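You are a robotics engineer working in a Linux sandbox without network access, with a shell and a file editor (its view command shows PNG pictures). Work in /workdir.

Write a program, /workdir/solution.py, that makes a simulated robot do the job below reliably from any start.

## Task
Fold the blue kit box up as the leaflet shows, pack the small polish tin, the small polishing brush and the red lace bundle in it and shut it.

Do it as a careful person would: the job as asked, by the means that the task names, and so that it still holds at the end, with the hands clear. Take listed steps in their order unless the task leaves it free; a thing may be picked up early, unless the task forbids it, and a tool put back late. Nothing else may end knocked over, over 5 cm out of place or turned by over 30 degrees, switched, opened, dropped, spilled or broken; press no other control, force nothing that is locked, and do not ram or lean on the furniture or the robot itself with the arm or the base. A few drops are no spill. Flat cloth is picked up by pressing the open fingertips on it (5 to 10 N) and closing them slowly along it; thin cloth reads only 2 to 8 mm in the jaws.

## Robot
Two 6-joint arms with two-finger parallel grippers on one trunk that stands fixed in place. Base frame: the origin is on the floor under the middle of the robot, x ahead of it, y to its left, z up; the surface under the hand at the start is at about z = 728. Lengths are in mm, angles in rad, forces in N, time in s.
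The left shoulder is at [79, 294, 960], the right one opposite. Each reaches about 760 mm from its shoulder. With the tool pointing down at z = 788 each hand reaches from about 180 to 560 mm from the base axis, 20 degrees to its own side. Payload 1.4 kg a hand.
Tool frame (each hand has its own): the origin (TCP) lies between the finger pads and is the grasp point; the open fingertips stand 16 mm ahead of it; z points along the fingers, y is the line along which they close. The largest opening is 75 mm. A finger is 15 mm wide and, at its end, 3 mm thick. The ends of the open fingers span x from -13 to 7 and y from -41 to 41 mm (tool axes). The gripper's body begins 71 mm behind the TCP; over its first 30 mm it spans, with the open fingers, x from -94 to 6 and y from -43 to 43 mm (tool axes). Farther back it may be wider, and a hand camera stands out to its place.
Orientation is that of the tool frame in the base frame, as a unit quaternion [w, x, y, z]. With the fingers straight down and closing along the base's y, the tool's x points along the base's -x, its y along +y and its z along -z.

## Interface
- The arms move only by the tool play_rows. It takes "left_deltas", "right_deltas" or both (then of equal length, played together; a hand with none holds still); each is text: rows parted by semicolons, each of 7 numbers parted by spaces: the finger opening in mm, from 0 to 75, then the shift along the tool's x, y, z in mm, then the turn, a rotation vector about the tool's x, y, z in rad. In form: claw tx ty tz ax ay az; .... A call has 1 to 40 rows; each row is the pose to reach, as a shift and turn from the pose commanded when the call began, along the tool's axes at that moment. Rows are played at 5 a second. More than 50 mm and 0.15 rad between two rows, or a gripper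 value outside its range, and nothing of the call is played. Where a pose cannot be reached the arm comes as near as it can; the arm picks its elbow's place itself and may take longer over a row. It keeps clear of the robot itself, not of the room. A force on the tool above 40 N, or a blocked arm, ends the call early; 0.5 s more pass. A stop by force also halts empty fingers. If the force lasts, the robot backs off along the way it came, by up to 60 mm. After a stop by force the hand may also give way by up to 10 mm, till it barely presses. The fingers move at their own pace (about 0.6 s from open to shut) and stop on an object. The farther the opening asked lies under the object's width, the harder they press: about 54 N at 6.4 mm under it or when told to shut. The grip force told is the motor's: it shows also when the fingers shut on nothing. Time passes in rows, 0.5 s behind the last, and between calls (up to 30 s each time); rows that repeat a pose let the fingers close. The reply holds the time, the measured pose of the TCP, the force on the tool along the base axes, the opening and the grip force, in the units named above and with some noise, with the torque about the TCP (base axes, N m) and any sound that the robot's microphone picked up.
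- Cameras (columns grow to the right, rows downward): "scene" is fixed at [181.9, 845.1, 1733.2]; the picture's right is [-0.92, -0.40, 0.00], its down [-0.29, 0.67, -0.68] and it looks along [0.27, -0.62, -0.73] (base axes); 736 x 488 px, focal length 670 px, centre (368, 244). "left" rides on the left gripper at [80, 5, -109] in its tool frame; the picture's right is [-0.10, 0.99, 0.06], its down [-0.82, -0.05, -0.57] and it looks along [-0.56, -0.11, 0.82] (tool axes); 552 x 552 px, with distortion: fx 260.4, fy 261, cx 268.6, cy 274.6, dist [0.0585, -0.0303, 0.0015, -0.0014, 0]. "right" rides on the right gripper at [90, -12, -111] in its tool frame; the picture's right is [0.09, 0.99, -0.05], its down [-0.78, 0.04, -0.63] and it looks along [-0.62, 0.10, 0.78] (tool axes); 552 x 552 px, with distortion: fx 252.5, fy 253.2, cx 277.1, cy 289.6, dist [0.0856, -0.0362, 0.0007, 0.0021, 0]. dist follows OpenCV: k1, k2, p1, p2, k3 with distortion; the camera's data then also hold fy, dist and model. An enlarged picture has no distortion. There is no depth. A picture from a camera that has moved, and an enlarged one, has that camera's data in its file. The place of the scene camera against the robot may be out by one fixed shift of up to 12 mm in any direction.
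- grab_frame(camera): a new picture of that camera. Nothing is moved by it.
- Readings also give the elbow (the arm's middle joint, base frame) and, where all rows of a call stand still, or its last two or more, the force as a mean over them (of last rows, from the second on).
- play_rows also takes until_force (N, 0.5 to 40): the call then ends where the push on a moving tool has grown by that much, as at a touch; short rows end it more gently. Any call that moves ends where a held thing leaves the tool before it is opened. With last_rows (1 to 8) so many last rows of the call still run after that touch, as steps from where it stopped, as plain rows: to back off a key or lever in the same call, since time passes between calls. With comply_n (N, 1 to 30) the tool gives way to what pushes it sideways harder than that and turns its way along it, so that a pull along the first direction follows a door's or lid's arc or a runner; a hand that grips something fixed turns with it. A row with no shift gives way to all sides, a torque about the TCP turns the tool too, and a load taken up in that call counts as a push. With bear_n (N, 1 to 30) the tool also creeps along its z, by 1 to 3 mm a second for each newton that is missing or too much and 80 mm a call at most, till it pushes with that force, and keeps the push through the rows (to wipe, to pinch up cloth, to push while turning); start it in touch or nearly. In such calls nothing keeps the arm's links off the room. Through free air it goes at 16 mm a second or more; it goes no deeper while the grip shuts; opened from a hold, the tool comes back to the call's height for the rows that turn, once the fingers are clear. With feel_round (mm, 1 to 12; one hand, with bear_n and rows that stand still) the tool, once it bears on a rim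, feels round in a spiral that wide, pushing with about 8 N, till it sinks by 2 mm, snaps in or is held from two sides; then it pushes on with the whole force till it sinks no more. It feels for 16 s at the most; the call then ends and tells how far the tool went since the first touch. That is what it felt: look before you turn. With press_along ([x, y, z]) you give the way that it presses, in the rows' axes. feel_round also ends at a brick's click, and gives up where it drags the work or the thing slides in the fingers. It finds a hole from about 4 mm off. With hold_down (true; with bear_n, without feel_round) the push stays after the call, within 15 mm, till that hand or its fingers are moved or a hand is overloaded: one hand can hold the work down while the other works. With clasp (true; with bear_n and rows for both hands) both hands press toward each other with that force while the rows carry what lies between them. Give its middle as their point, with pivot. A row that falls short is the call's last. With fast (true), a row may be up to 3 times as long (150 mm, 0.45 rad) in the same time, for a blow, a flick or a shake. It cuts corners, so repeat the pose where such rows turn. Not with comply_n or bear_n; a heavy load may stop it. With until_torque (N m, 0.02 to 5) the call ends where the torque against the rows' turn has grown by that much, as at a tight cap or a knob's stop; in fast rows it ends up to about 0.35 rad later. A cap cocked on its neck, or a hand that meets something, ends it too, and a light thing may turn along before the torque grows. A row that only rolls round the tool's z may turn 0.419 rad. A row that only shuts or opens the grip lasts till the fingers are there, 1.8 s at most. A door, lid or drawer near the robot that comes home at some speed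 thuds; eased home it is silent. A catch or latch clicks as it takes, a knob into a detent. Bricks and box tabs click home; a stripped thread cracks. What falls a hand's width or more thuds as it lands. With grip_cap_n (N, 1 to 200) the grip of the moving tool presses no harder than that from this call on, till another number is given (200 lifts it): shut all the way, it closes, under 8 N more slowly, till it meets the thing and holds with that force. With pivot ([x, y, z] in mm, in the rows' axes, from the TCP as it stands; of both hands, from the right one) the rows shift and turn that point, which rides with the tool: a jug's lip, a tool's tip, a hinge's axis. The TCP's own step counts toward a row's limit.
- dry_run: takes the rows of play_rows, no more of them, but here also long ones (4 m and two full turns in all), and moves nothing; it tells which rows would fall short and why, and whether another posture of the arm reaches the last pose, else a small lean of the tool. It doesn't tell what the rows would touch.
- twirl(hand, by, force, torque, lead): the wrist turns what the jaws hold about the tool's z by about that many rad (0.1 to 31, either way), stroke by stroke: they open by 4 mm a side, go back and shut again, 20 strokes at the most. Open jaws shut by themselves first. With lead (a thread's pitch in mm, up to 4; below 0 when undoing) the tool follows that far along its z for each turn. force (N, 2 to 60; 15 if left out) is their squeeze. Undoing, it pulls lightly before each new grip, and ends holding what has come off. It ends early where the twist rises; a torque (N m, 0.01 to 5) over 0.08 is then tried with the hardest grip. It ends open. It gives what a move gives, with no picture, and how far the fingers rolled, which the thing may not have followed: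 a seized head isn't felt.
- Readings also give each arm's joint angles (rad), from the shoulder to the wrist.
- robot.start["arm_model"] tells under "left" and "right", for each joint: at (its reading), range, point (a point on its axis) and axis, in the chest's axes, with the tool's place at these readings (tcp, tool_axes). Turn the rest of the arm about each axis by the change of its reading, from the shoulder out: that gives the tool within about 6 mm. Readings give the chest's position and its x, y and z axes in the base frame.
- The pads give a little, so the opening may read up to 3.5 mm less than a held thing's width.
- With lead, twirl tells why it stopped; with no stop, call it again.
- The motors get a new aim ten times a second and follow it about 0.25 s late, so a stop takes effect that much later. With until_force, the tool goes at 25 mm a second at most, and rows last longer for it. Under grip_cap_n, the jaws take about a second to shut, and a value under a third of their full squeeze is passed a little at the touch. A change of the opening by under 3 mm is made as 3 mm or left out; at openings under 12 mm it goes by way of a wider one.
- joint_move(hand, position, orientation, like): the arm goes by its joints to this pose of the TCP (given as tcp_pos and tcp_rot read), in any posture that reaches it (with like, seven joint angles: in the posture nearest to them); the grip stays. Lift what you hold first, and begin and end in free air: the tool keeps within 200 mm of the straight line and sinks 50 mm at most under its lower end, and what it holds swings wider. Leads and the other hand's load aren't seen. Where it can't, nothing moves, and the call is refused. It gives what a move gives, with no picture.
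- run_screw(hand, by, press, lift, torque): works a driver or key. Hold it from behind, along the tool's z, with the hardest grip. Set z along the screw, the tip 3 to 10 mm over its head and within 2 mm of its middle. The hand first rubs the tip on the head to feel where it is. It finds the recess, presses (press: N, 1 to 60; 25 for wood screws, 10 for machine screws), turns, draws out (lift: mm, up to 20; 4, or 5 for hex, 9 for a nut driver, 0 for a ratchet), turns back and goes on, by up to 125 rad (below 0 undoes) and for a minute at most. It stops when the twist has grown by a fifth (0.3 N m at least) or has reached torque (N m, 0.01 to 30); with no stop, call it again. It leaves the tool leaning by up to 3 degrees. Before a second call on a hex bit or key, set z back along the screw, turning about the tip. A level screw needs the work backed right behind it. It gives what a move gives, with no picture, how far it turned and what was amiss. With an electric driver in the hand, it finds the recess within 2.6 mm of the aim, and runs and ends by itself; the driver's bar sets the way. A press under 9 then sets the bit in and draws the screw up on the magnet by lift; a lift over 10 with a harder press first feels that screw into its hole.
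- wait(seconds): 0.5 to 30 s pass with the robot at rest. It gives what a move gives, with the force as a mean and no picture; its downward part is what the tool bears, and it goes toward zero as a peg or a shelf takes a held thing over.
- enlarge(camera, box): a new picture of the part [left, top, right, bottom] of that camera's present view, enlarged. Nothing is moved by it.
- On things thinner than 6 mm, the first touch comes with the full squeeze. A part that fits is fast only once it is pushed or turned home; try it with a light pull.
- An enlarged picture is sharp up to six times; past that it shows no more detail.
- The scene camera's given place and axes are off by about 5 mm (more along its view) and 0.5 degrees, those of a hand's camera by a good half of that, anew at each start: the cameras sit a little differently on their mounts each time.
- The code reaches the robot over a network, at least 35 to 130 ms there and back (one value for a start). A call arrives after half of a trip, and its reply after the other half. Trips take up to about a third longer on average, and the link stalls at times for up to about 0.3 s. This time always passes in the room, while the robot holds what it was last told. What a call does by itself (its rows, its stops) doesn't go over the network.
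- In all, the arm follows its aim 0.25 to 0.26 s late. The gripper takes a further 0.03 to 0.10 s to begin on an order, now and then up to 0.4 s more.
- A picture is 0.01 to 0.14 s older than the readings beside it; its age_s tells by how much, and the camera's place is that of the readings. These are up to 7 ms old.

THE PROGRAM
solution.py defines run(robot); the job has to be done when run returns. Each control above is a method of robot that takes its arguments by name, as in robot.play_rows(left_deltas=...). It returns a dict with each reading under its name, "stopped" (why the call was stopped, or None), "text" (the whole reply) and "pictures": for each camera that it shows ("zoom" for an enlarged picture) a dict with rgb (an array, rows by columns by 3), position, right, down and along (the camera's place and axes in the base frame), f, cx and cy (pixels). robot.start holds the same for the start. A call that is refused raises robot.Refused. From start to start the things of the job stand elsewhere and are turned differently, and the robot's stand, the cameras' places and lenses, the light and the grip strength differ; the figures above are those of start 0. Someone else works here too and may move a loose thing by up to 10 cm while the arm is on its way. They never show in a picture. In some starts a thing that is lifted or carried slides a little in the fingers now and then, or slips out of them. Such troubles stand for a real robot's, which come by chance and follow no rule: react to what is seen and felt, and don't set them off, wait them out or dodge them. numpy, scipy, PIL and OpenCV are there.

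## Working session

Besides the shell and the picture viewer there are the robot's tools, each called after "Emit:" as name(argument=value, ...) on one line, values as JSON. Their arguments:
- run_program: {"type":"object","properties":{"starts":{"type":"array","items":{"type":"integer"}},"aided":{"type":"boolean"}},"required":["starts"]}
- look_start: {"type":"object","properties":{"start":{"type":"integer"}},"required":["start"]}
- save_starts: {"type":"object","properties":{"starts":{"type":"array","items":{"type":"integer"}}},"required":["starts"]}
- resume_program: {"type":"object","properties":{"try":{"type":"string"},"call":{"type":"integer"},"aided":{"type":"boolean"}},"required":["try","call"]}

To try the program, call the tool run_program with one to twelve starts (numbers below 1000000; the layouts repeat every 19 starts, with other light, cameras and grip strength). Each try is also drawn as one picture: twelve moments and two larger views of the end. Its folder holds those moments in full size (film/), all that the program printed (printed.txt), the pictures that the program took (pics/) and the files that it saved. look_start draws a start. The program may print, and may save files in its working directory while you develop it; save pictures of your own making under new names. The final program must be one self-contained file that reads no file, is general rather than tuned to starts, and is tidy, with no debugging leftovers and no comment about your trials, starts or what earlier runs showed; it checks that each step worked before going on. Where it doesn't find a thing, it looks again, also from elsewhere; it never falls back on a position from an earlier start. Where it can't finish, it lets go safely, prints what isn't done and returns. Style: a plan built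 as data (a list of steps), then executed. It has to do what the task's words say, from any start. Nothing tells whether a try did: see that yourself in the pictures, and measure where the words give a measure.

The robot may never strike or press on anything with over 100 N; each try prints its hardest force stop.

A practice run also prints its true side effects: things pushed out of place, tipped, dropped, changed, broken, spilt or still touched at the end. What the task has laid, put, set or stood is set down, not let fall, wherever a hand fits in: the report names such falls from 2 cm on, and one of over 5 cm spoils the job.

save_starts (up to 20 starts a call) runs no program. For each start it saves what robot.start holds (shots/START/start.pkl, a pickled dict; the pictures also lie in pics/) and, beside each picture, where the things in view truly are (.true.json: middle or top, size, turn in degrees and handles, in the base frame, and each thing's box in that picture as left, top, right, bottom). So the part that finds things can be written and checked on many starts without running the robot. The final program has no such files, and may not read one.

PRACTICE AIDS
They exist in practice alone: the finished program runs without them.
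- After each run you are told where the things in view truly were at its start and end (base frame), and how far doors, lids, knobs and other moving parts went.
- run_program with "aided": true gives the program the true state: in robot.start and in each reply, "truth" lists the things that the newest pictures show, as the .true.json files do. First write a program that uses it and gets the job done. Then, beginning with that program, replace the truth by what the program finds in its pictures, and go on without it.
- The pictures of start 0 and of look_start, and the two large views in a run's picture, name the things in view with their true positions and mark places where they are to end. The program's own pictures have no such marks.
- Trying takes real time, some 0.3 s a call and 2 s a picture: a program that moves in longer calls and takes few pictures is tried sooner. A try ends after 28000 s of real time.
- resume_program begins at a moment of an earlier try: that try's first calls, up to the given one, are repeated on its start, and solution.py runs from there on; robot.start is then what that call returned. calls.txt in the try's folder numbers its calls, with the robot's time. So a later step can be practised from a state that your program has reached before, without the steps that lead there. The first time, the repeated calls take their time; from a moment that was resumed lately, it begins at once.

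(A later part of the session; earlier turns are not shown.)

```bash
cd /workdir && cat src/b_box.py src/c_view.py
```

```text
# ----------------------------------------------------------- the box's shape
#
# Box frame: the origin is on the table under the middle of the floor, X runs along
# the front wall to the right, Y from the front wall to the lid, and Z is up.

CARD = 3.0
BLANK_MIDDLE = vec(0, 54, 0)


def flipped(outline):
    return [(-x, y) for x, y in reversed(outline)]


def symmetric(half):
    return half + flipped(half)


def cut_blank():
    """For each panel: the panel it hangs on, a point on the crease, its axis, and the convex outline."""
    panels = {
        'floor': (None, (0, 0), X, symmetric([(96.5, -66.5), (96.5, 66.5)])),
        'front wall': ('floor', (0, -66.5), -X, symmetric([(98, -111.5), (98, -66.5)])),
        'wall top': ('front wall', (0, -111.5), -X, symmetric([(94, -118.5), (94, -111.5)])),
        'inner wall': ('wall top', (0, -118.5), -X, symmetric([(90.3, -160.6), (94, -118.5)])),
        'back wall': ('floor', (0, 66.5), X, symmetric([(96.5, 66.5), (96.5, 111.5)])),
        'lid': ('back wall', (0, 111.5), X, symmetric([(92.3, 111.5), (92.3, 234.5)])),
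        'flap': ('lid', (0, 234.5), X, symmetric([(87, 234.5), (76, 270.8)]))}
    for hand, drawn in (RIGHT, list), (LEFT, flipped):
        s, side = -SIDE[hand], hand + ' side'
        panels.update({
            side: ('floor', (96.5 * s, 0), -s * Y, drawn([(96.5, -63.5), (141.5, -63.5), (141.5, 63.5), (96.5, 63.5)])),
            hand + ' front ear': (side, (0, -63.2), -X, drawn(
                [(99.6, -121.3), (129.5, -121.3), (139.7, -102), (139.7, -63.2), (99.6, -63.2)])),
            hand + ' back ear': (side, (0, 63.2), X, drawn(
                [(99.6, 63.2), (139.7, 63.2), (139.7, 96), (129.5, 115.3), (99.6, 115.3)])),
            hand + ' wing': ('lid', (92.3 * s, 0), -s * Y, drawn(
                [(92.3, 118), (98, 119.5), (104, 123), (110, 128.5), (116, 136), (129, 159), (129, 213.5),
                 (92.3, 227.5)])),
            hand + ' tab': ('inner wall', (0, -160.6), -X, drawn(
                [(36, -160.6), (38, -163.6), (68, -163.6), (70, -160.6)]))})
    return panels


class Panel:
    """One rigid piece of the blank, with points spread along the rims of its two faces."""

    def __init__(self, parent, point, axis, outline):
        self.parent, self.point, self.axis = parent, vec(*point, CARD / 2), axis
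        corners = np.c_[outline, np.zeros(len(outline))]
        runs = np.roll(corners, -1, 0) - corners
        self.corners = np.r_[corners, corners + CARD * Z]
        self.normals = np.array([np.cross(unit(run), Z) for run in runs])
        self.bounds = (self.normals * corners).sum(1)
        rim = [(corner + run * (k + .5) / count + z * Z, unit(run))
               for corner, run in zip(corners, runs) for count in [int(np.linalg.norm(run) / 5)]
               for k in range(count) for z in (0, CARD)]
        self.rim, self.tangents = map(np.array, zip(*rim))

    def covers(self, points):
        return (points @ self.normals.T <= self.bounds).all(-1)


PANELS = {name: Panel(*data) for name, data in cut_blank().items()}
CREASES = [name for name in PANELS if name != 'floor' and not name.endswith('tab')]
ON_CREASE = {name: np.any([other.covers(panel.rim + .5 * np.cross(panel.tangents, Z)) for key, other in PANELS.items()
                           if key == panel.parent or other.parent == name], 0) for name, panel in PANELS.items()}


def lineage(name):
    """The creases that move a panel."""
    return [] if name == 'floor' else lineage(PANELS[name].parent) + [name]


class Box:
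    """Where the box stands and how far each crease is folded, in degrees."""

    def __init__(self, origin, yaw, angles=None):
        self.origin, self.yaw = np.array(origin, float), yaw
        self.angles = dict(angles or dict.fromkeys(CREASES, 0.0))

    @property
    def axes(self):
        return rot(Z, self.yaw)

    @property
    def middle(self):
        return self.origin + self.axes @ BLANK_MIDDLE

    def spread(self, points):
        """Points on the table, from the box frame to the base frame."""
        return points @ self.axes[:2, :2].T + self.origin[:2]

    def is_near(self, other, shift, turn):
        return np.linalg.norm((self.origin - other.origin)[:2]) < shift and abs(wrap(self.yaw - other.yaw)) < turn

    def with_middle(self, middle, yaw):
        return Box(middle - rot(Z, yaw) @ BLANK_MIDDLE, wrap(yaw), self.angles)

    def frames(self):
        """For each panel the turn and the shift that take it from the drawing to the base frame."""
        frames = {None: (self.axes, self.origin)}
        for name, panel in PANELS.items():
            turn, shift = frames[panel.parent]
            fold = rot(panel.axis, self.angles.get(name, 0))
            frames[name] = turn @ fold, shift + turn @ (panel.point - fold @ panel.point)
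        del frames[None]
        return frames

    def solids(self):
        return [PANELS[name].corners @ turn.T + shift for name, (turn, shift) in self.frames().items()]

    def raised_card(self):
        """Spheres (x, y, z, radius) all over the panels that stand off the table."""
        rims = [PANELS[name].rim[::5] @ turn.T + shift for name, (turn, shift) in self.frames().items()]
        points = np.concatenate([share * rim + (1 - share) * rim.mean(0) for rim in rims for share in (1, .7, .35)])
        return np.c_[points, np.full(len(points), CARD / 2)][points[:, 2] > self.origin[2] + 10]

    def cast(self, eye, targets):
        """How far toward each target the card is first met (1 is there), and whether on a blue face."""
        nearest, blue = np.full(targets.shape[:-1], np.inf), np.zeros(targets.shape[:-1], bool)
        for name, (turn, shift) in self.frames().items():
            start, rays = (eye - shift) @ turn, (targets - eye) @ turn
            for z in (0, CARD):
                far = (z - start[2]) / (rays[..., 2] + 1e-12)
                hit = PANELS[name].covers(start + rays * far[..., None]) & (far > 0) & (far < nearest)
                nearest[hit], blue[hit] = far[hit], (z > 0) == (start[2] > 0)
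        return nearest, blue

    def edges(self, view, names=PANELS):
        """Where a view should show blue end: points, ways out of the blue, panels, and whether no card is beyond."""
        frames, eye = self.frames(), view.camera()[0]
        points = np.concatenate([PANELS[n].rim @ frames[n][0].T + frames[n][1] for n in names])
        tangents = np.concatenate([PANELS[n].tangents @ frames[n][0].T for n in names])
        creased = np.concatenate([ON_CREASE[n] for n in names])
        owners = np.concatenate([[n] * len(PANELS[n].rim) for n in names])
        across = np.cross(tangents, points - eye)
        across *= (np.linalg.norm(points - eye, axis=1) / np.linalg.norm(across, axis=1) / view.focal[0])[:, None]
        nearest, blue = self.cast(eye, points + vec(-2.2, -.7, 0, .7, 2.2)[:, None, None] * across)
        blue |= creased & (np.abs(nearest - 1) < .02)
        bare = np.where(creased, np.isinf(nearest), ~blue)
        sign = (blue[:2].all(0) & bare[3:].all(0)) * 1.0 - (blue[3:].all(0) & bare[:2].all(0))
        pixels = view.project(points)
        keep = (sign != 0) & (nearest[2] > .99) & (sample(view.free, pixels) > .99)
        points, across = points[keep], (sign[:, None] * across)[keep]
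        out = view.project(points + across) - pixels[keep]
        outermost = np.isinf(self.cast(eye, points + 7 * across)[0])
        return points, out / np.linalg.norm(out, axis=1)[:, None], owners[keep], outermost


# ---------------------------------------------------------------- pictures

def sample(image, pixels):
    """The image at these pixel positions, 0 outside it."""
    if not pixels.size:
        return np.zeros(pixels.shape[:-1])
    grid = pixels.astype(np.float32).reshape(-1, pixels.shape[-2], 2)
    return cv2.remap(image, grid, None, cv2.INTER_LINEAR).reshape(pixels.shape[:-1] + image.shape[2:])


def blur(image, sigma):
    return cv2.GaussianBlur(image.astype(np.float32), (0, 0), sigma)


def fill(image, points, value=1):
    eighths = np.rint(np.clip(points, -4000, 4000) * 8).astype(np.int32)
    cv2.fillConvexPoly(image, cv2.convexHull(eighths), value, shift=3)


class Grid:
    """A square raster over the table; columns run along the base's x, rows along its y."""

    def __init__(self, middle, reach, cell):
        self.cell, self.corner = cell, np.asarray(middle[:2], float) - reach
        steps = [np.arange(0, 2 * r, cell) for r in np.broadcast_to(reach, 2)]
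        self.xy = np.stack(np.meshgrid(*steps), -1) + self.corner
        self.shape = self.xy.shape[:2]

    def at(self, z):
        return np.dstack([self.xy, np.full(self.shape, z)])

    def cells(self, points):
        return (points[..., :2] - self.corner) / self.cell

    def paint(self, solids):
        image = np.zeros(self.shape, np.float32)
        for solid in solids:
            fill(image, self.cells(solid))
        return image


class View:
    """A hand camera's picture, with the arm's readings at that moment."""

    def __init__(self, picture, arm, other):
        self.arm, self.joints, self.sense = arm, arm.joints, arm.sense
        tip, axes = arm.forward(arm.joints)
        self.eye = (picture['position'] - tip) @ axes
        self.lens = axes.T @ np.array([picture[k] for k in ('right', 'down', 'along')]).T
        self.focal = vec(picture['f'], picture.get('fy', picture['f']))
        self.centre = vec(picture['cx'], picture['cy']) - .5
        self.distortion = picture.get('dist', np.zeros(5))
        self.wobble = np.zeros(6)           # this picture's own error of pose
        self.rgb = blur(picture['rgb'], .7)
        self.free = self.unhidden(other)
        red, blue = self.rgb[..., 0], self.rgb[..., 2]
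        tint = np.log((blue + 4) / (red + 4))
        seen = tint[self.free > 0]
        card = np.clip(np.median(seen[seen > np.percentile(seen, 99) - .3]), .5, 1.1)
        wood = np.median(np.r_[seen[seen < card - .9], card - 1.2])
        self.tint = ((tint - wood) / (card - wood)).astype(np.float32)      # 0 on wood, 1 on card
        self.card_or_wood = np.interp(self.tint, (.2, .4, .55, .7), (-1, 0, 0, 1)).astype(np.float32) * self.free
        self.near_blue = cv2.dilate(self.tint, np.ones((5, 5)))
        self.blueness = (blue - np.exp(wood) * red).astype(np.float32)

    def unhidden(self, other):
        """1 where the picture shows neither this hand nor the other arm."""
        free, half = np.ones(self.rgb.shape[:2], np.float32), self.arm.gap / 2
        finger = [(5, -1, 1), (5, 4, 1), (-6, -1, 1), (-6, 4, 1), (9, -2, -30), (8, 14, -40),
                  (6, -4, -80), (6, 26, -80), (-60, -2, -68), (-60, 24, -68)]
        parts = [[(x, s * (half + y), z) for x, y, z in finger] for s in (1, -1)]
        parts += [[(x, y, z) for x in (8, -94) for y in (-62, 0, 62) for z in (-76, -150)]]
        for part in parts:
            fill(free, self.pixels((part - self.eye) @ self.lens), 0)
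        eye, axes = self.camera()
        for *middle, radius in other.balls(Goal(*other.pose(), other.gap)):
            local = (middle - eye) @ axes
            if local[2] > radius:
                ring = np.array([rot(local, a) @ unit(np.cross(local, X)) for a in range(0, 360, 30)])
                fill(free, self.pixels(local + (radius + 6) * ring), 0)
        return cv2.erode(free, np.ones((9, 9)), borderValue=0)

    def camera(self):
        tip, axes = self.arm.pose(self.joints, self.sense)
        error = self.arm.error[LENS]
        return (tip + axes @ (self.eye + error[:3]) + self.wobble[:3],
                exp(self.wobble[3:]) @ axes @ exp(error[3:]) @ self.lens)

    def pixels(self, local):
        k1, k2, p1, p2, k3 = self.distortion
        x, y = np.moveaxis(local[..., :2] / np.maximum(local[..., 2:], 1), -1, 0)
        r = np.minimum(x * x + y * y, 2.6)
        gain, near = 1 + k1 * r + k2 * r ** 2 + k3 * r ** 3, r < 2.6
        return self.centre + self.focal * np.stack([x * gain + near * (2 * p1 * x * y + p2 * (r + 2 * x * x)),
                                                    y * gain + near * (2 * p2 * x * y + p1 * (r + 2 * y * y))], -1)

    def project(self, points):
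        eye, axes = self.camera()
        return self.pixels((points - eye) @ axes)

    def shadow(self, points, z):
        """Where the lines of sight through the points meet the level z."""
        eye = self.camera()[0]
        return eye + (points - eye) * (eye[2] - z) / np.maximum(eye[2] - points[..., 2:], 20)

    def find_edges(self, pixels, out, reach):
        """How far along its way out the blue ends near each pixel, and whether it does."""
        steps = np.arange(-reach - 2.5, reach + 2.6, .5)
        lines = pixels[:, None] + out[:, None] * steps[:, None]
        blue, tint, free = (sample(image, lines) for image in (self.blueness, self.tint, self.free))
        drop = (blue[:, 2:-6] - blue[:, 6:-2]) / (np.abs(blue[:, :-8]) + 8)
        real = (tint[:, :-8] > .65) & (tint[:, :-8] - tint[:, 7:-1] > .22) & (tint[:, 7:-1] < .68) & (free[:, 8:] > .5)
        merit = (drop * real * (1 - .5 * (steps[4:-4] / reach) ** 2))[:, 1:-1]
        row, best = np.arange(len(pixels)), merit.argmax(1) + 1
        before, peak, after = (drop[row, best + k] for k in (-1, 0, 1))
        nudge = np.clip((before - after) / (2 * (before - 2 * peak + after) - 1e-6), -1, 1)
        return steps[4:-4][best] + .5 * nudge, merit[row, best - 1] > .15


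# ------------------------------------------------------------ finding the box

WOBBLE = vec(.4, .4, .4, .002, .002, .002)


def match_silhouette(box, views, reach, turns):
    """The box, shifted and turned so that it covers most blue and least else in the views."""
    grid = Grid(box.origin, reach + 290, 5)
    stencil, best = Grid(box.origin, 290, 5), (-np.inf, box)
    maps = [sample(np.interp(v.tint, (.2, .45, .65, .85), (-1, -.2, -.2, 1)).astype(np.float32) * v.free,
                   v.project(grid.at(box.origin[2]))) for v in views]
    for turn in turns:
        turned = Box(box.origin, wrap(box.yaw + turn), box.angles)
        solids = turned.solids()
        cuts = np.cumsum([len(solid) for solid in solids])[:-1]
        score = sum(cv2.matchTemplate(
            image, stencil.paint(np.split(v.shadow(np.concatenate(solids), box.origin[2]), cuts)), cv2.TM_CCORR)
            for v, image in zip(views, maps))
        _, top, _, cell = cv2.minMaxLoc(score)
        if top > best[0]:
            turned.origin[:2] += vec(*cell) * grid.cell - reach
            best = top, turned
    return best[1], best[0] * grid.cell ** 2


def support(box, views, names=PANELS, reach=2):
    """Counts the edge points of these panels: due, seen, missed on the silhouette, and without any blue near."""
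    counts = np.zeros(4)
    for view in views:
        points, out, _, outermost = box.edges(view, names)
        pixels = view.project(points)
        met = view.find_edges(pixels, out, reach)[1]
        counts += len(points), met.sum(), (outermost & ~met).sum(), (sample(view.near_blue, pixels) < .55).sum()
    return counts


def covered_blue(box, view):
    """How many more pixels of card than of wood lie within the box's silhouette."""
    silhouette = np.zeros(view.free.shape, np.uint8)
    for solid in box.solids():
        fill(silhouette, view.project(solid))
    return view.card_or_wood[silhouette > 0].sum()


def merit(box, views, names=PANELS, reach=2):
    return support(box, views, names, reach) @ (-.1, .8, -.5, -1) + .02 * sum(covered_blue(box, view) for view in views)


def scan_crease(box, views, crease, reluctance):
    """If the views do not bear out the crease's angle, sets it to the one that they bear out best."""
    names, guess, merits = [n for n in PANELS if crease in lineage(n)], box.angles[crease], {}
    due, met = support(box, views, names)[:2]
    if met < .7 * due - 3:
        for box.angles[crease] in np.arange(-24, 125, 4):
            merits[box.angles[crease]] = merit(box, views, names, 3) - reluctance * abs(box.angles[crease] - guess)
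        box.angles[crease] = float(max(merits, key=merits.get))


class Fit:
    """Least squares over the box, each view's wobble and, if asked for, the errors of both arms."""

    def __init__(self, box, views, spread, doubts=None):
        self.box, self.views = box, views
        self.arms = list(doubts or ())
        blocks = [np.diag(np.r_[spread] ** 2.0), *(doubts or {}).values()]
        blocks += [np.diag((WOBBLE if doubts else 2 * WOBBLE) ** 2)] * len(views)
        ends = np.cumsum([len(block) for block in blocks])
        self.parts = {key: slice(a, b) for key, a, b in zip([box, *self.arms, *views], [0, *ends], ends)}
        self.prior = self.weight = block_diag(*map(np.linalg.inv, blocks))
        self.change = np.zeros(ends[-1])

    def slopes(self, view, points, out, owners):
        """How far each point moves along its way in the picture, for each unknown."""
        pixels = view.project(points + np.r_[np.zeros((1, 3)), .01 * np.eye(3)][:, None])
        pull = 100 * ((pixels[1:] - pixels[0]) * out).sum(-1).T
        slopes, frames = np.zeros((len(points), len(self.change))), self.box.frames()
        slopes[:, :3], slopes[:, 3] = pull, np.radians(np.cross(points - self.box.origin, pull)[:, 2])
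        for k, crease in enumerate(CREASES):
            (turn, shift), panel = frames[crease], PANELS[crease]
            moved = np.isin(owners, [n for n in PANELS if crease in lineage(n)])
            levers = points - turn @ panel.point - shift
            slopes[:, 4 + k] = moved * np.radians(np.cross(levers, pull) @ turn @ panel.axis)
        slopes[:, self.parts[view]] = -np.c_[pull, np.cross(points - view.camera()[0], pull)]
        if self.arms:
            sensitivity = view.arm.sensitivity(view.joints, view.sense, view.camera()[0])
            slopes[:, self.parts[view.arm]] = slopes[:, self.parts[view]] @ sensitivity
        return slopes

    def solve(self, slopes, misses, scale):
        """One robust step that moves the points by their misses."""
        slopes, misses, step = np.concatenate(slopes), np.concatenate(misses), np.zeros(len(self.change))
        for width in (3 * scale, 1.5 * scale, scale, scale):
            weighted = slopes.T * (.1 / width ** 2 / (1 + ((misses - slopes @ step) / width) ** 2) ** 2)
            self.weight = self.prior + weighted @ slopes
            step = np.linalg.solve(self.weight, weighted @ misses - self.prior @ self.change)
        self.apply(step)

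    def apply(self, step):
        self.change = self.change + step
        self.box.origin, self.box.yaw = self.box.origin + step[:3], self.box.yaw + step[3]
        for crease, more in zip(CREASES, step[4:]):
            self.box.angles[crease] += more
        for arm in self.arms:
            arm.error = arm.error + step[self.parts[arm]]
        for view in self.views:
            view.wobble = view.wobble + step[self.parts[view]]

    def undo(self):
        self.apply(-self.change)

    def doubt(self, arm):
        return np.linalg.inv(self.weight)[self.parts[arm], self.parts[arm]]

    def touch(self, arm, height):
        """Takes in that the fingertips now stand this high over the table."""
        tip, slope = arm.pose()[0], np.zeros(len(self.change))
        slope[2] = -1
        slope[self.parts[arm]][:LENS.start] = arm.sensitivity(arm.joints, arm.sense, tip)[2, :LENS.start]
        self.weight = self.weight + np.outer(slope, slope) / .3 ** 2
        self.apply(np.linalg.solve(self.weight, slope) * (self.box.origin[2] + height - tip[2]) / .3 ** 2)

    def pull_to(self, sightings):
        """Roughly brings the box to where each view by itself shows it."""
        aims = {view: view.project(np.concatenate(seen.solids())) for view, seen in sightings.items()}
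        for _ in range(4):
            slopes, misses = [], []
            for view, aim in aims.items():
                keep = sample(view.free, aim) > .5
                points = np.concatenate(self.box.solids())[keep]
                for way in np.eye(2):
                    slopes.append(self.slopes(view, points, way, np.array(['floor'] * len(points))))
                    misses.append((aim[keep] - view.project(points)) @ way)
            self.solve(slopes, misses, max(8, np.abs(np.concatenate(misses)).mean()))

    def follow_edges(self, reaches):
        for reach in reaches:
            slopes, misses = [], []
            for view in self.views:
                points, out, owners, _ = self.box.edges(view)
                miss, met = view.find_edges(view.project(points), out, reach)
                slopes.append(self.slopes(view, points[met], out[met], owners[met]))
                misses.append(miss[met])
            self.solve(slopes, misses, max(reach / 4, .7))


def fit_blank(guess, views, doubts, z_spread):
    """Fits the flat blank, which lies near the guess, together with the errors of the arms."""
    sightings = {view: match_silhouette(guess, [view], 60, range(-12, 13, 3)) for view in views}
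    sightings = {view: box for view, (box, area) in sightings.items() if area > 9000}
    fit = Fit(guess, list(sightings), [300, 300, z_spread, 60] + [.01] * len(CREASES), doubts)
    if sightings:
        fit.pull_to(sightings)
        fit.follow_edges((16, 12, 8, 5, 3, 3))
    return fit


def find_blank(views, doubts, z):
    """The fit of the flat blank, wherever and whichever way round it lies."""
    first = match_silhouette(Box((420, 0, z), 0), views, 320, range(0, 360, 6))[0]
    second = match_silhouette(first.with_middle(first.middle, first.yaw + 180), views, 60, range(-12, 13, 6))[0]
    merits = []
    for guess in first, second:
        fit = fit_blank(guess, views, doubts, 8)
        merits.append(support(guess, views)[1])
        fit.undo()
    if max(merits) < 200:
        raise Failed('the flat box is not seen')
    return fit_blank((first, second)[np.argmax(merits)], views, doubts, 8)


def refit_box(box, views, loose=(), locked=()):
    """The box, drawn onto the edges near it."""
    box = Box(box.origin, box.yaw, box.angles)
    for view in views:
        view.wobble = np.zeros(6)
    spreads = [10 if crease in loose else .01 if crease in locked else 4 for crease in CREASES]
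    Fit(box, views, [6, 6, .3, 3] + spreads).follow_edges((10, 7, 5, 3, 3))
    return box


def measure_box(last, views, expected, locked):
    """The box as the views show it: folded as expected, as before or sprung half way back; in its place or moved."""
    fits = []
    for moved, shares in (False, (0, 1)), (False, (.55,)), (True, (0, 1)):
        for share in shares if expected else shares[1:]:
            guess = Box(last.origin, last.yaw, {crease: angle + share * (expected.get(crease, angle) - angle)
                                                for crease, angle in last.angles.items()})
            if moved:
                guess = match_silhouette(guess, views, 150, range(-69, 70, 3))[0]
            box = refit_box(guess, views, expected, locked)
            fits.append(Box(box.origin, box.yaw, box.angles))
            for crease in [crease for crease in CREASES if crease not in locked]:
                scan_crease(box, views, crease, .04 if crease in expected else .15)
            fits.append(refit_box(box, views, (), locked))
        best = max(fits[::-1], key=lambda fit: merit(fit, views))
        due, met = support(best, views)[:2]
        if met > max(.75 * due, 100):
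            break
    return best if met > max(.45 * due, 100) else None
```

```bash
cd /workdir && cat src/e_job.py src/f_carry.py
```

```text
# ------------------------------------------------------- the hands at the box
#
# Poses are told in the box frame as for the right hand; for the left hand they are mirrored.

UPRIGHT = vec([0, -1, 0], [-1, 0, 0], [0, 0, -1])


def aim(lean=0, toward=0, spin=0):
    """Tool axes: the wrist leans toward one heading, and the jaws close along another."""
    return rot(Z, toward) @ rot(Y, lean) @ rot(Z, spin - toward) @ UPRIGHT


def pose(point, axes, gap=0, force=(0, 0, 0), at=(0, 0, 0)):
    """The goal that brings a spot of the hand (from between its fingertips, in tool axes) to the point."""
    return Goal(point - axes @ at, axes, gap, vec(*force))


def placed(frame, hand, goal):
    """The goal in the base frame."""
    mirror = frame.axes * (-SIDE[hand], 1, 1)
    return Goal(frame.origin + mirror @ goal.tip, mirror @ goal.axes * (1, -SIDE[hand], 1),
                goal.gap, mirror @ goal.force)


def both(value):
    return dict.fromkeys(HANDS, value)


TABLE_FRAME = Box((0, 0, 730), -90)
ASIDE = pose((330, 300, 200), aim())
SURVEY = [pose((130, 380, 190), aim(0, 0, -20)), ASIDE, pose((400, 420, 225), aim(0, 0, 90)),
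          pose((400, 550, 230), aim(15, -90, 90)), pose((180, 550, 220), aim(15, -90, 90)),
          pose((180, 440, 200), aim(0, 0, 90))]
SEARCH = [pose((130, 320, 190), aim(0, 0, 60)), pose((260, 400, 190), aim()), pose((480, 330, 200), aim()),
          pose((480, 210, 190), aim(0, 0, 70)), pose((500, 500, 225), aim(0, 0, 30)),
          pose((290, 580, 215), aim(15, -90, 20)), pose((130, 520, 200), aim(10, -90, 20))]
LOOKOUTS = [pose((140, 100, 150), aim(20, 0, 100)), pose((135, -15, 115), aim(0, 0, 10))]


class Job:
    """The robot and what it knows about the table."""

    def __init__(self, robot):
        self.rig = Rig(robot)
        self.arms = self.rig.arms
        self.doubts = {arm: np.diag(ERROR_SPREAD ** 2) for arm in self.arms.values()}
        self.box = self.table = self.turning_point = self.station = None
        self.places, self.stations, self.locked, self.setbacks = {}, {}, set(), Counter()

    @contextmanager
    def trying(self, *choice):
        """Counts a failure against the choice that led to it, so that another one is preferred next time."""
        self.setbacks[choice] += 1
        yield
        self.setbacks[choice] -= 1

    def move(self, paths, **pace):
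        self.rig.move({hand: [placed(self.box, hand, goal) for goal in path] for hand, path in paths.items()}, **pace)

    def travel(self, goals, level=90, hold=2):
        self.rig.travel({hand: placed(self.box, hand, goal) for hand, goal in goals.items()},
                        self.box.origin[2] + level, hold)

    def local(self, hand, vector):
        return vector @ self.box.axes * (-SIDE[hand], 1, 1)

    def where(self, hand, at=(0, 0, 0)):
        """Where a spot of the hand has got to."""
        tip, axes = self.arms[hand].pose()
        return self.local(hand, tip + axes * (1, -SIDE[hand], 1) @ at - self.box.origin)

    def follow(self, hand, grip):
        """Takes the box to have moved with the hand that holds it by this grip."""
        goal, (tip, axes) = placed(self.box, hand, grip), self.arms[hand].pose()
        turn = np.degrees(log(axes @ goal.axes.T)[2])
        origin = tip + rot(Z, turn) @ (self.box.origin - goal.tip)
        self.box = Box((*origin[:2], self.box.origin[2]), self.box.yaw + turn, self.box.angles)

    def hold_down(self, hand, force):
        """Sets the hand down on the card under it and presses."""
        goal = self.arms[hand].goal
        goal = goal.shifted(Z * (self.box.origin[2] + CARD - goal.tip[2]))
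        self.rig.move({hand: [goal, replace(goal, force=-force * Z)]}, step=6)

    def feel_table(self, hand):
        """Lowers the hand till it touches; tells how far over its former goal that is."""
        arm = self.arms[hand]
        goal = arm.goal
        self.rig.move({hand: [replace(goal.shifted(-10 * Z), force=-1.5 * Z)]}, step=6, hold=3)
        return arm.pose()[0][2] - goal.tip[2]

    def ease_off(self, hand):
        goal = self.arms[hand].goal
        self.rig.move({hand: [goal.shifted(), goal.shifted(15 * Z)]}, step=6)

    def snap(self, hands=HANDS):
        """Pictures from hands that have come to rest in free air."""
        views = []
        for hand in hands:
            self.arms[hand].learn_friction()
            picture = self.rig.robot.grab_frame(camera=hand)['pictures'][hand]
            views.append(View(picture, self.arms[hand], self.arms[OTHER[hand]]))
        return views

    def look_from(self, poses, frame, level=90):
        views = []
        for goal in poses:
            self.rig.travel({hand: arm.eased(placed(frame, hand, goal)) for hand, arm in self.arms.items()},
                            frame.origin[2] + level, hold=4)
            views += self.snap()
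        return views

    def look(self, expected):
        """Measures the box anew, beginning with the expected angles of the creases that were worked on."""
        for _ in range(3):
            last = self.box
            views = self.look_from(LOOKOUTS, Box(last.origin, np.clip(last.yaw, -110, -70)))
            box = measure_box(last, views, expected, self.locked)
            self.box = box or match_silhouette(
                last, self.look_from(SURVEY[:2], TABLE_FRAME, 190), 220, range(0, 360, 6))[0]
            if box and box.is_near(last, 25, 10):
                return views
        raise Failed('the box is not seen clearly')

    def outlines(self, but=None):
        return [place.outline(thing) for thing, place in self.places.items() if thing is not but]

    def expect_card(self, hands, thickness=CARD):
        for hand in hands:
            gap = self.arms[hand].gap
            if not thickness - 2.2 < gap < thickness + 4:
                raise Failed(f'the {hand} jaws read {gap:.1f} mm where they should hold {thickness:.0f} mm of card')

    def let_go(self):
        """Stops pressing, opens the jaws and draws the hands back, up and out to their sides."""
        paths, middle = {}, (self.box or TABLE_FRAME).origin
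        for hand, arm in self.arms.items():
            rest = Goal(*arm.pose(), arm.goal.gap)
            loose = replace(rest, gap=min(arm.gap + 14 * (arm.gap > 1), 75))
            clear = arm.eased(loose.drawn_back(35).raised_to(middle[2] + 90))
            outward = arm.side * Y * max(170 - arm.side * (clear.tip - middle)[1], 0)
            paths[hand] = rest, loose, clear, clear.shifted(outward)
        for k in range(4):
            with suppress(Failed, self.rig.robot.Refused):
                self.rig.move({hand: [path[k]] for hand, path in paths.items()}, step=10, hold=3)
        self.rig.realign()


class Push:
    """Moves a hand against a resistance, adding the force that its lag asks for."""

    def __init__(self, job, hand, gain=.6):
        self.job, self.hand, self.gain, self.extra = job, hand, gain, np.zeros(3)

    def to(self, goal, low, high, axes=np.eye(3), hold=1):
        """The force is kept between low and high along the axes."""
        force = np.clip(goal.force @ axes + self.extra, low, high)
        self.go(replace(goal, force=axes @ force), hold)
        arm, ways = self.job.arms[self.hand], self.job.local(self.hand, np.eye(3)) @ axes
        give = ways.T @ arm.compliance() @ ways
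        wanted = give @ force + self.gain * arm.lag() @ ways
        for k in [0, 1, 2] * 30:
            force[k] = np.clip(force[k] + (wanted[k] - give[k] @ force) / give[k, k], low[k], high[k])
        self.extra = force - goal.force @ axes

    def go(self, goal, hold):
        self.job.move({self.hand: [goal]}, step=6, hold=hold)


class BracedPush(Push):
    """A push that the other hand takes up; the goals move along with that hand."""

    def __init__(self, job, hand):
        super().__init__(job, hand, .5)
        self.brace = job.arms[OTHER[hand]]
        self.start = self.brace.pose()

    def go(self, goal, hold=1):
        goal, (tip, axes) = placed(self.job.box, self.hand, goal), self.brace.pose()
        turn = exp(Z * log(axes @ self.start[1].T))
        goal.tip[:2] = (tip + turn @ (goal.tip - self.start[0]))[:2]
        bracing = replace(self.brace.goal, force=vec(*-goal.force[:2], -8))
        self.job.rig.move({self.hand: [goal], self.brace.name: [bracing]}, step=6, hold=hold + 1)


class Hinge:
    """A crease as the hands meet it."""

    def __init__(self, point, axis, flat):
        self.point, self.axis, self.flat = vec(*point), axis, flat

    def axes(self, angle):
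        """Outward along the panel, the way that it folds, and along the crease."""
        out = rot(self.axis, angle) @ self.flat
        return np.c_[out, np.cross(self.axis, out), self.axis]

    def at(self, angle, out, ahead=0, along=0):
        return self.point + self.axes(angle) @ (out, ahead, along)

    def swing(self, goal, angle):
        turn = rot(self.axis, angle)
        return Goal(self.point + turn @ (goal.tip - self.point), turn @ goal.axes, goal.gap, turn @ goal.force)


SIDE_HINGE = Hinge((96.5, 0, 1.5), -Y, X)
FRONT_HINGE = Hinge((0, -66.5, 1.5), -X, -Y)
BACK_HINGE = Hinge((0, 66.5, 1.5), X, Y)
WING_HINGE = Hinge((92.3, 180, 1.5), -Y, X)
FINGER_BACK = (0, 1.5, 0)


# ---------------------------------------------------------- carrying things

LOW, HIGH = 32.0, 66.0                      # things are carried this high over the table, and over the box's wall


@dataclass
class Grip:
    """A way to hold a thing: the hand, its heading against the thing's, and its lean along and across the thing."""
    hand: str
    turn: float
    pitch: float
    roll: float
    rise: float                             # of the fingertips over the thing's underside

    def goal(self, place, gap=0, height=0):
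        heading, ahead = rot(Z, place.heading + self.turn), -self.pitch / 6
        return pose(place.at + heading @ (ahead, 0, 6 + self.rise + height),
                    heading @ rot(X, self.roll) @ rot(Y, self.pitch) @ DOWN, gap, at=(-2, 0, -6))


def trouble_meter(job, hand):
    """A function that tells how awkward a goal is for the arm, and whether it crowds the box or the waiting arm."""
    def trouble(goal):
        _, _, elbow, _, _, twist = arm.solve(goal)
        room = clearance(arm.balls(goal), obstacles)
        return 20 * arm.strain(goal) + 80 * max(.9 - elbow, 0) + 3 * abs(twist) + 5 * max(4 - room, 0)

    arm, waiting = job.arms[hand], job.arms[OTHER[hand]].balls(placed(TABLE_FRAME, OTHER[hand], ASIDE))
    obstacles = np.r_[job.box.raised_card(), waiting + (0, 0, 0, 20), waiting + (0, 0, -65, 20)]
    return trouble


def choose_grip(job, thing, targets):
    """The easiest grip that takes the thing from where it lies to one of each hand's targets, and that target."""
    place, wide, best = job.places[thing], thing.size[1] + 12, (np.inf, None, None)
    meters = {hand: trouble_meter(job, hand) for hand in HANDS}
    rolls = range(-10, 11, 10) if thing.round else range(-20, 21, 10)
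    leans = sorted(product(range(-40, 31, 10), rolls), key=lambda lean: abs(lean[0]) + 3 * abs(lean[1]))
    for (pitch, roll), (hand, arm), turn in product(leans, job.arms.items(), range(0, 360, 30 if thing.round else 180)):
        grip, trouble = Grip(hand, turn, pitch, roll, 2 + abs(roll) / 4), meters[hand]
        cost = (trouble(grip.goal(place, wide)) + abs(pitch) + 3 * abs(roll) + .1 * abs(place.at[1] - arm.foot[1])
                + 25 * job.setbacks[thing, hand])
        for rank, target in enumerate(targets[hand] if cost < best[0] else ()):
            option = cost + trouble(replace(grip, roll=0).goal(target, wide)) + .1 * rank, grip, target
            best = min(best, option, key=lambda choice: choice[0])
    return best[1:]


def seek(job, rounds=(SURVEY, SEARCH)):
    """Looks over the table, and from other places in each round, as long as a thing's place is not known."""
    for poses in rounds:
        if len(job.places) < len(THINGS):
            job.places = find_things(job.look_from(poses, TABLE_FRAME), job.box, job.places)
    missing = [thing.name for thing in THINGS if thing not in job.places]
    if missing:
        raise Failed('not seen: ' + ', '.join(missing))


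def vantages(job, grip, place):
    """Three poses that show the place from well above: over the grip, or with the camera at the side."""
    def cost(goal):
        return trouble(goal) + 1000 * max(.82 - unit(goal.tip + goal.axes @ CAMERA - place.at)[2], 0)

    arm, trouble = job.arms[grip.hand], trouble_meter(job, grip.hand)
    toward = np.degrees(np.arctan2(*(arm.foot - place.at)[1::-1]))
    goals = [arm.eased(grip.goal(place, 75).shifted(shift))
             for shift in vec((0, 0, 65), (-30, 30, 110), (-30, -30, 110))]
    for back, spin in product((90, 130), (0, 180)):
        goals.append(min((pose(place.at, aim(lean, toward, toward + spin), 75, at=(10, 0, back))
                          for lean in range(0, 36, 5)), key=cost))
    return [goals[k] for k in np.argsort([cost(goal) + 20 * rank for rank, goal in enumerate(goals)])[:3]]


def lies_as_seen(job, thing, grip):
    """Brings the hand over the thing and finds it anew; tells whether the grip still suits."""
    arm, helper, last = job.arms[grip.hand], OTHER[grip.hand], job.places.pop(thing)
    grid = Grid(last.at, 125, 3)
    for goal in vantages(job, grip, last):
        job.rig.travel({grip.hand: goal, helper: placed(TABLE_FRAME, helper, ASIDE)}, last.at[2] + 100, hold=4)
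        views = job.snap([grip.hand])
        if last.boxed:
            place = find_in_box(thing, views, job.box, job.outlines(), last)
        else:
            place = find_thing(thing, views, grid, job.box.origin[2], distance_to(grid.paint(job.outlines()), grid) > 5)
        if place:
            place.heading = last.heading + (0 if thing.round else wrap(2 * (place.heading - last.heading)) / 2)
            job.places[thing] = place
            return (np.linalg.norm(place.at - last.at) < 25 and abs(place.heading - last.heading) < 12
                    and arm.strain(grip.goal(place)) < arm.strain(grip.goal(last)) + 3)
    raise Failed(f'the {thing.name} is no longer where it was seen')


def set_down(job, thing, grip, place, height, spare):
    """Takes the held thing to the place at this height, lowers it with care and opens the jaws by the spare."""
    arm, above = job.arms[grip.hand], grip.goal(place, 0, height)
    job.rig.travel({grip.hand: arm.eased(above)}, above.tip[2], hold=1)
    for lower in np.linspace(height, 0, int(height / 16) + 1)[1:]:
        job.rig.move({grip.hand: [grip.goal(place, 0, lower)]}, step=8, hold=1 + (lower == 0))
        if arm.lag()[2] < -12:
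            raise Failed(f'something is in the way of the {thing.name}')
    if arm.gap > 10:
        job.places[thing] = place
    opening = min(arm.gap + spare, 75)
    job.rig.move({grip.hand: [grip.goal(place, opening)]}, hold=3)
    job.rig.move({grip.hand: [arm.eased(grip.goal(place, opening, 60))]}, step=12)


def take_hold(job, thing, grip, place):
    """Sets the open fingers down on both sides of the thing and shuts them."""
    hand, arm, wide = grip.hand, job.arms[grip.hand], min(thing.size[1] + (14 if place.boxed else 28), 75)
    job.rig.travel({hand: arm.eased(grip.goal(place, wide, 50))}, place.at[2], hold=0)
    job.rig.move({hand: [grip.goal(place, wide)]}, step=10)
    off = job.feel_table(hand) + 1
    if off > 11:
        raise Failed(f'the fingers do not get down beside the {thing.name}')
    job.rig.move({hand: [grip.goal(place, wide, off), grip.goal(place, 0, off - abs(grip.roll) / 4)]}, hold=5)
    if not -14 < arm.gap - thing.size[1] < 8:
        raise Failed(f'the {thing.name} is not between the fingers')


def move_thing(job, thing, targets, height, spare, gate=None):
    """Carries the thing to the easiest of the targets; it is kept low as far as the gate."""
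    for _ in range(4):
        grip, target = choose_grip(job, thing, targets)
        if lies_as_seen(job, thing, grip):
            break
    else:
        del job.places[thing]
        raise Failed(f'the {thing.name} is seen somewhere else each time')
    arm, place, level = job.arms[grip.hand], job.places.pop(thing), replace(grip, roll=0)
    with job.trying(thing, grip.hand):
        take_hold(job, thing, grip, place)
        try:
            if gate:
                waypoint = level.goal(Place(gate(place), target.heading), 0, LOW)
                job.rig.travel({grip.hand: waypoint}, grip.goal(place, 0, LOW).tip[2], hold=0)
            set_down(job, thing, level, target, height, spare)
        except Failed:
            job.rig.wait(1)
            if arm.gap > 10 and thing not in job.places:
                set_down(job, thing, grip, place, height, spare)
            raise
    if thing not in job.places:
        raise Failed(f'the {thing.name} slipped out')


def is_packed(job, thing):
    """Whether the thing lies on the box's floor, clear of where the wings and the flap go."""
    outline = (job.places[thing].outline(thing) - job.box.origin[:2]) @ job.box.axes[:2, :2]
    return job.places[thing].boxed and (np.abs(outline - (0, 5)) < (88, 59)).all()


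def berths(job, thing, hand):
    """The best free spot for the thing in the box, at the headings that it may have there."""
    def cost(option):
        x, y, turn = option
        outline = Place(job.box.spread(vec(x, y)), job.box.yaw + turn).outline(thing)
        room = min([sample(others, grid.cells(outline)).min(), 14])
        aside = min(abs(x + SIDE[hand] * thing.column), abs(abs(x) - thing.column) + 10)
        return aside + abs(y - 4) + (90 - turn) - 15 * room

    grid = Grid(job.box.origin, 130, 2)
    others = distance_to(grid.paint(job.outlines(thing)), grid)
    x, y, turn = min([*product(range(-60, 61, 5), [4], [90]),
                      *product(range(-35, 36, 5), range(-26, 35, 10), [0])], key=cost)
    turns = sorted(range(-150, 181, 30), key=abs) if thing.round else (0, 180)
    return [Place(job.box.origin + job.box.axes @ (x, y, CARD), job.box.yaw + turn + more, True) for more in turns]


def take_stock(job):
    """Looks what lies in the box, and seeks on the table what is missing."""
    views, last = job.look({}), job.places
    job.places = {thing: place for thing, place in last.items() if not place.boxed}
    for thing in [thing for thing in THINGS if thing not in job.places]:
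        place = find_in_box(thing, views, job.box, job.outlines(), last.get(thing))
        if place:
            job.places[thing] = place
    seek(job)


def pack(job, *things):
    """Sees to it that these things lie in the box."""
    def gate(place):
        return job.box.origin + job.box.axes @ (175 * np.sign((place.at - job.box.origin) @ job.box.axes[:, 0]), -10, 0)

    take_stock(job)
    for thing in things:
        if not is_packed(job, thing):
            far = np.linalg.norm(job.places[thing].at - job.box.origin) > 190
            move_thing(job, thing, {hand: berths(job, thing, hand) for hand in HANDS}, HIGH, 10, gate if far else None)
            take_stock(job)
    for thing in things:
        if not is_packed(job, thing):
            raise Failed(f'the {thing.name} is not seen lying well inside the box')
```

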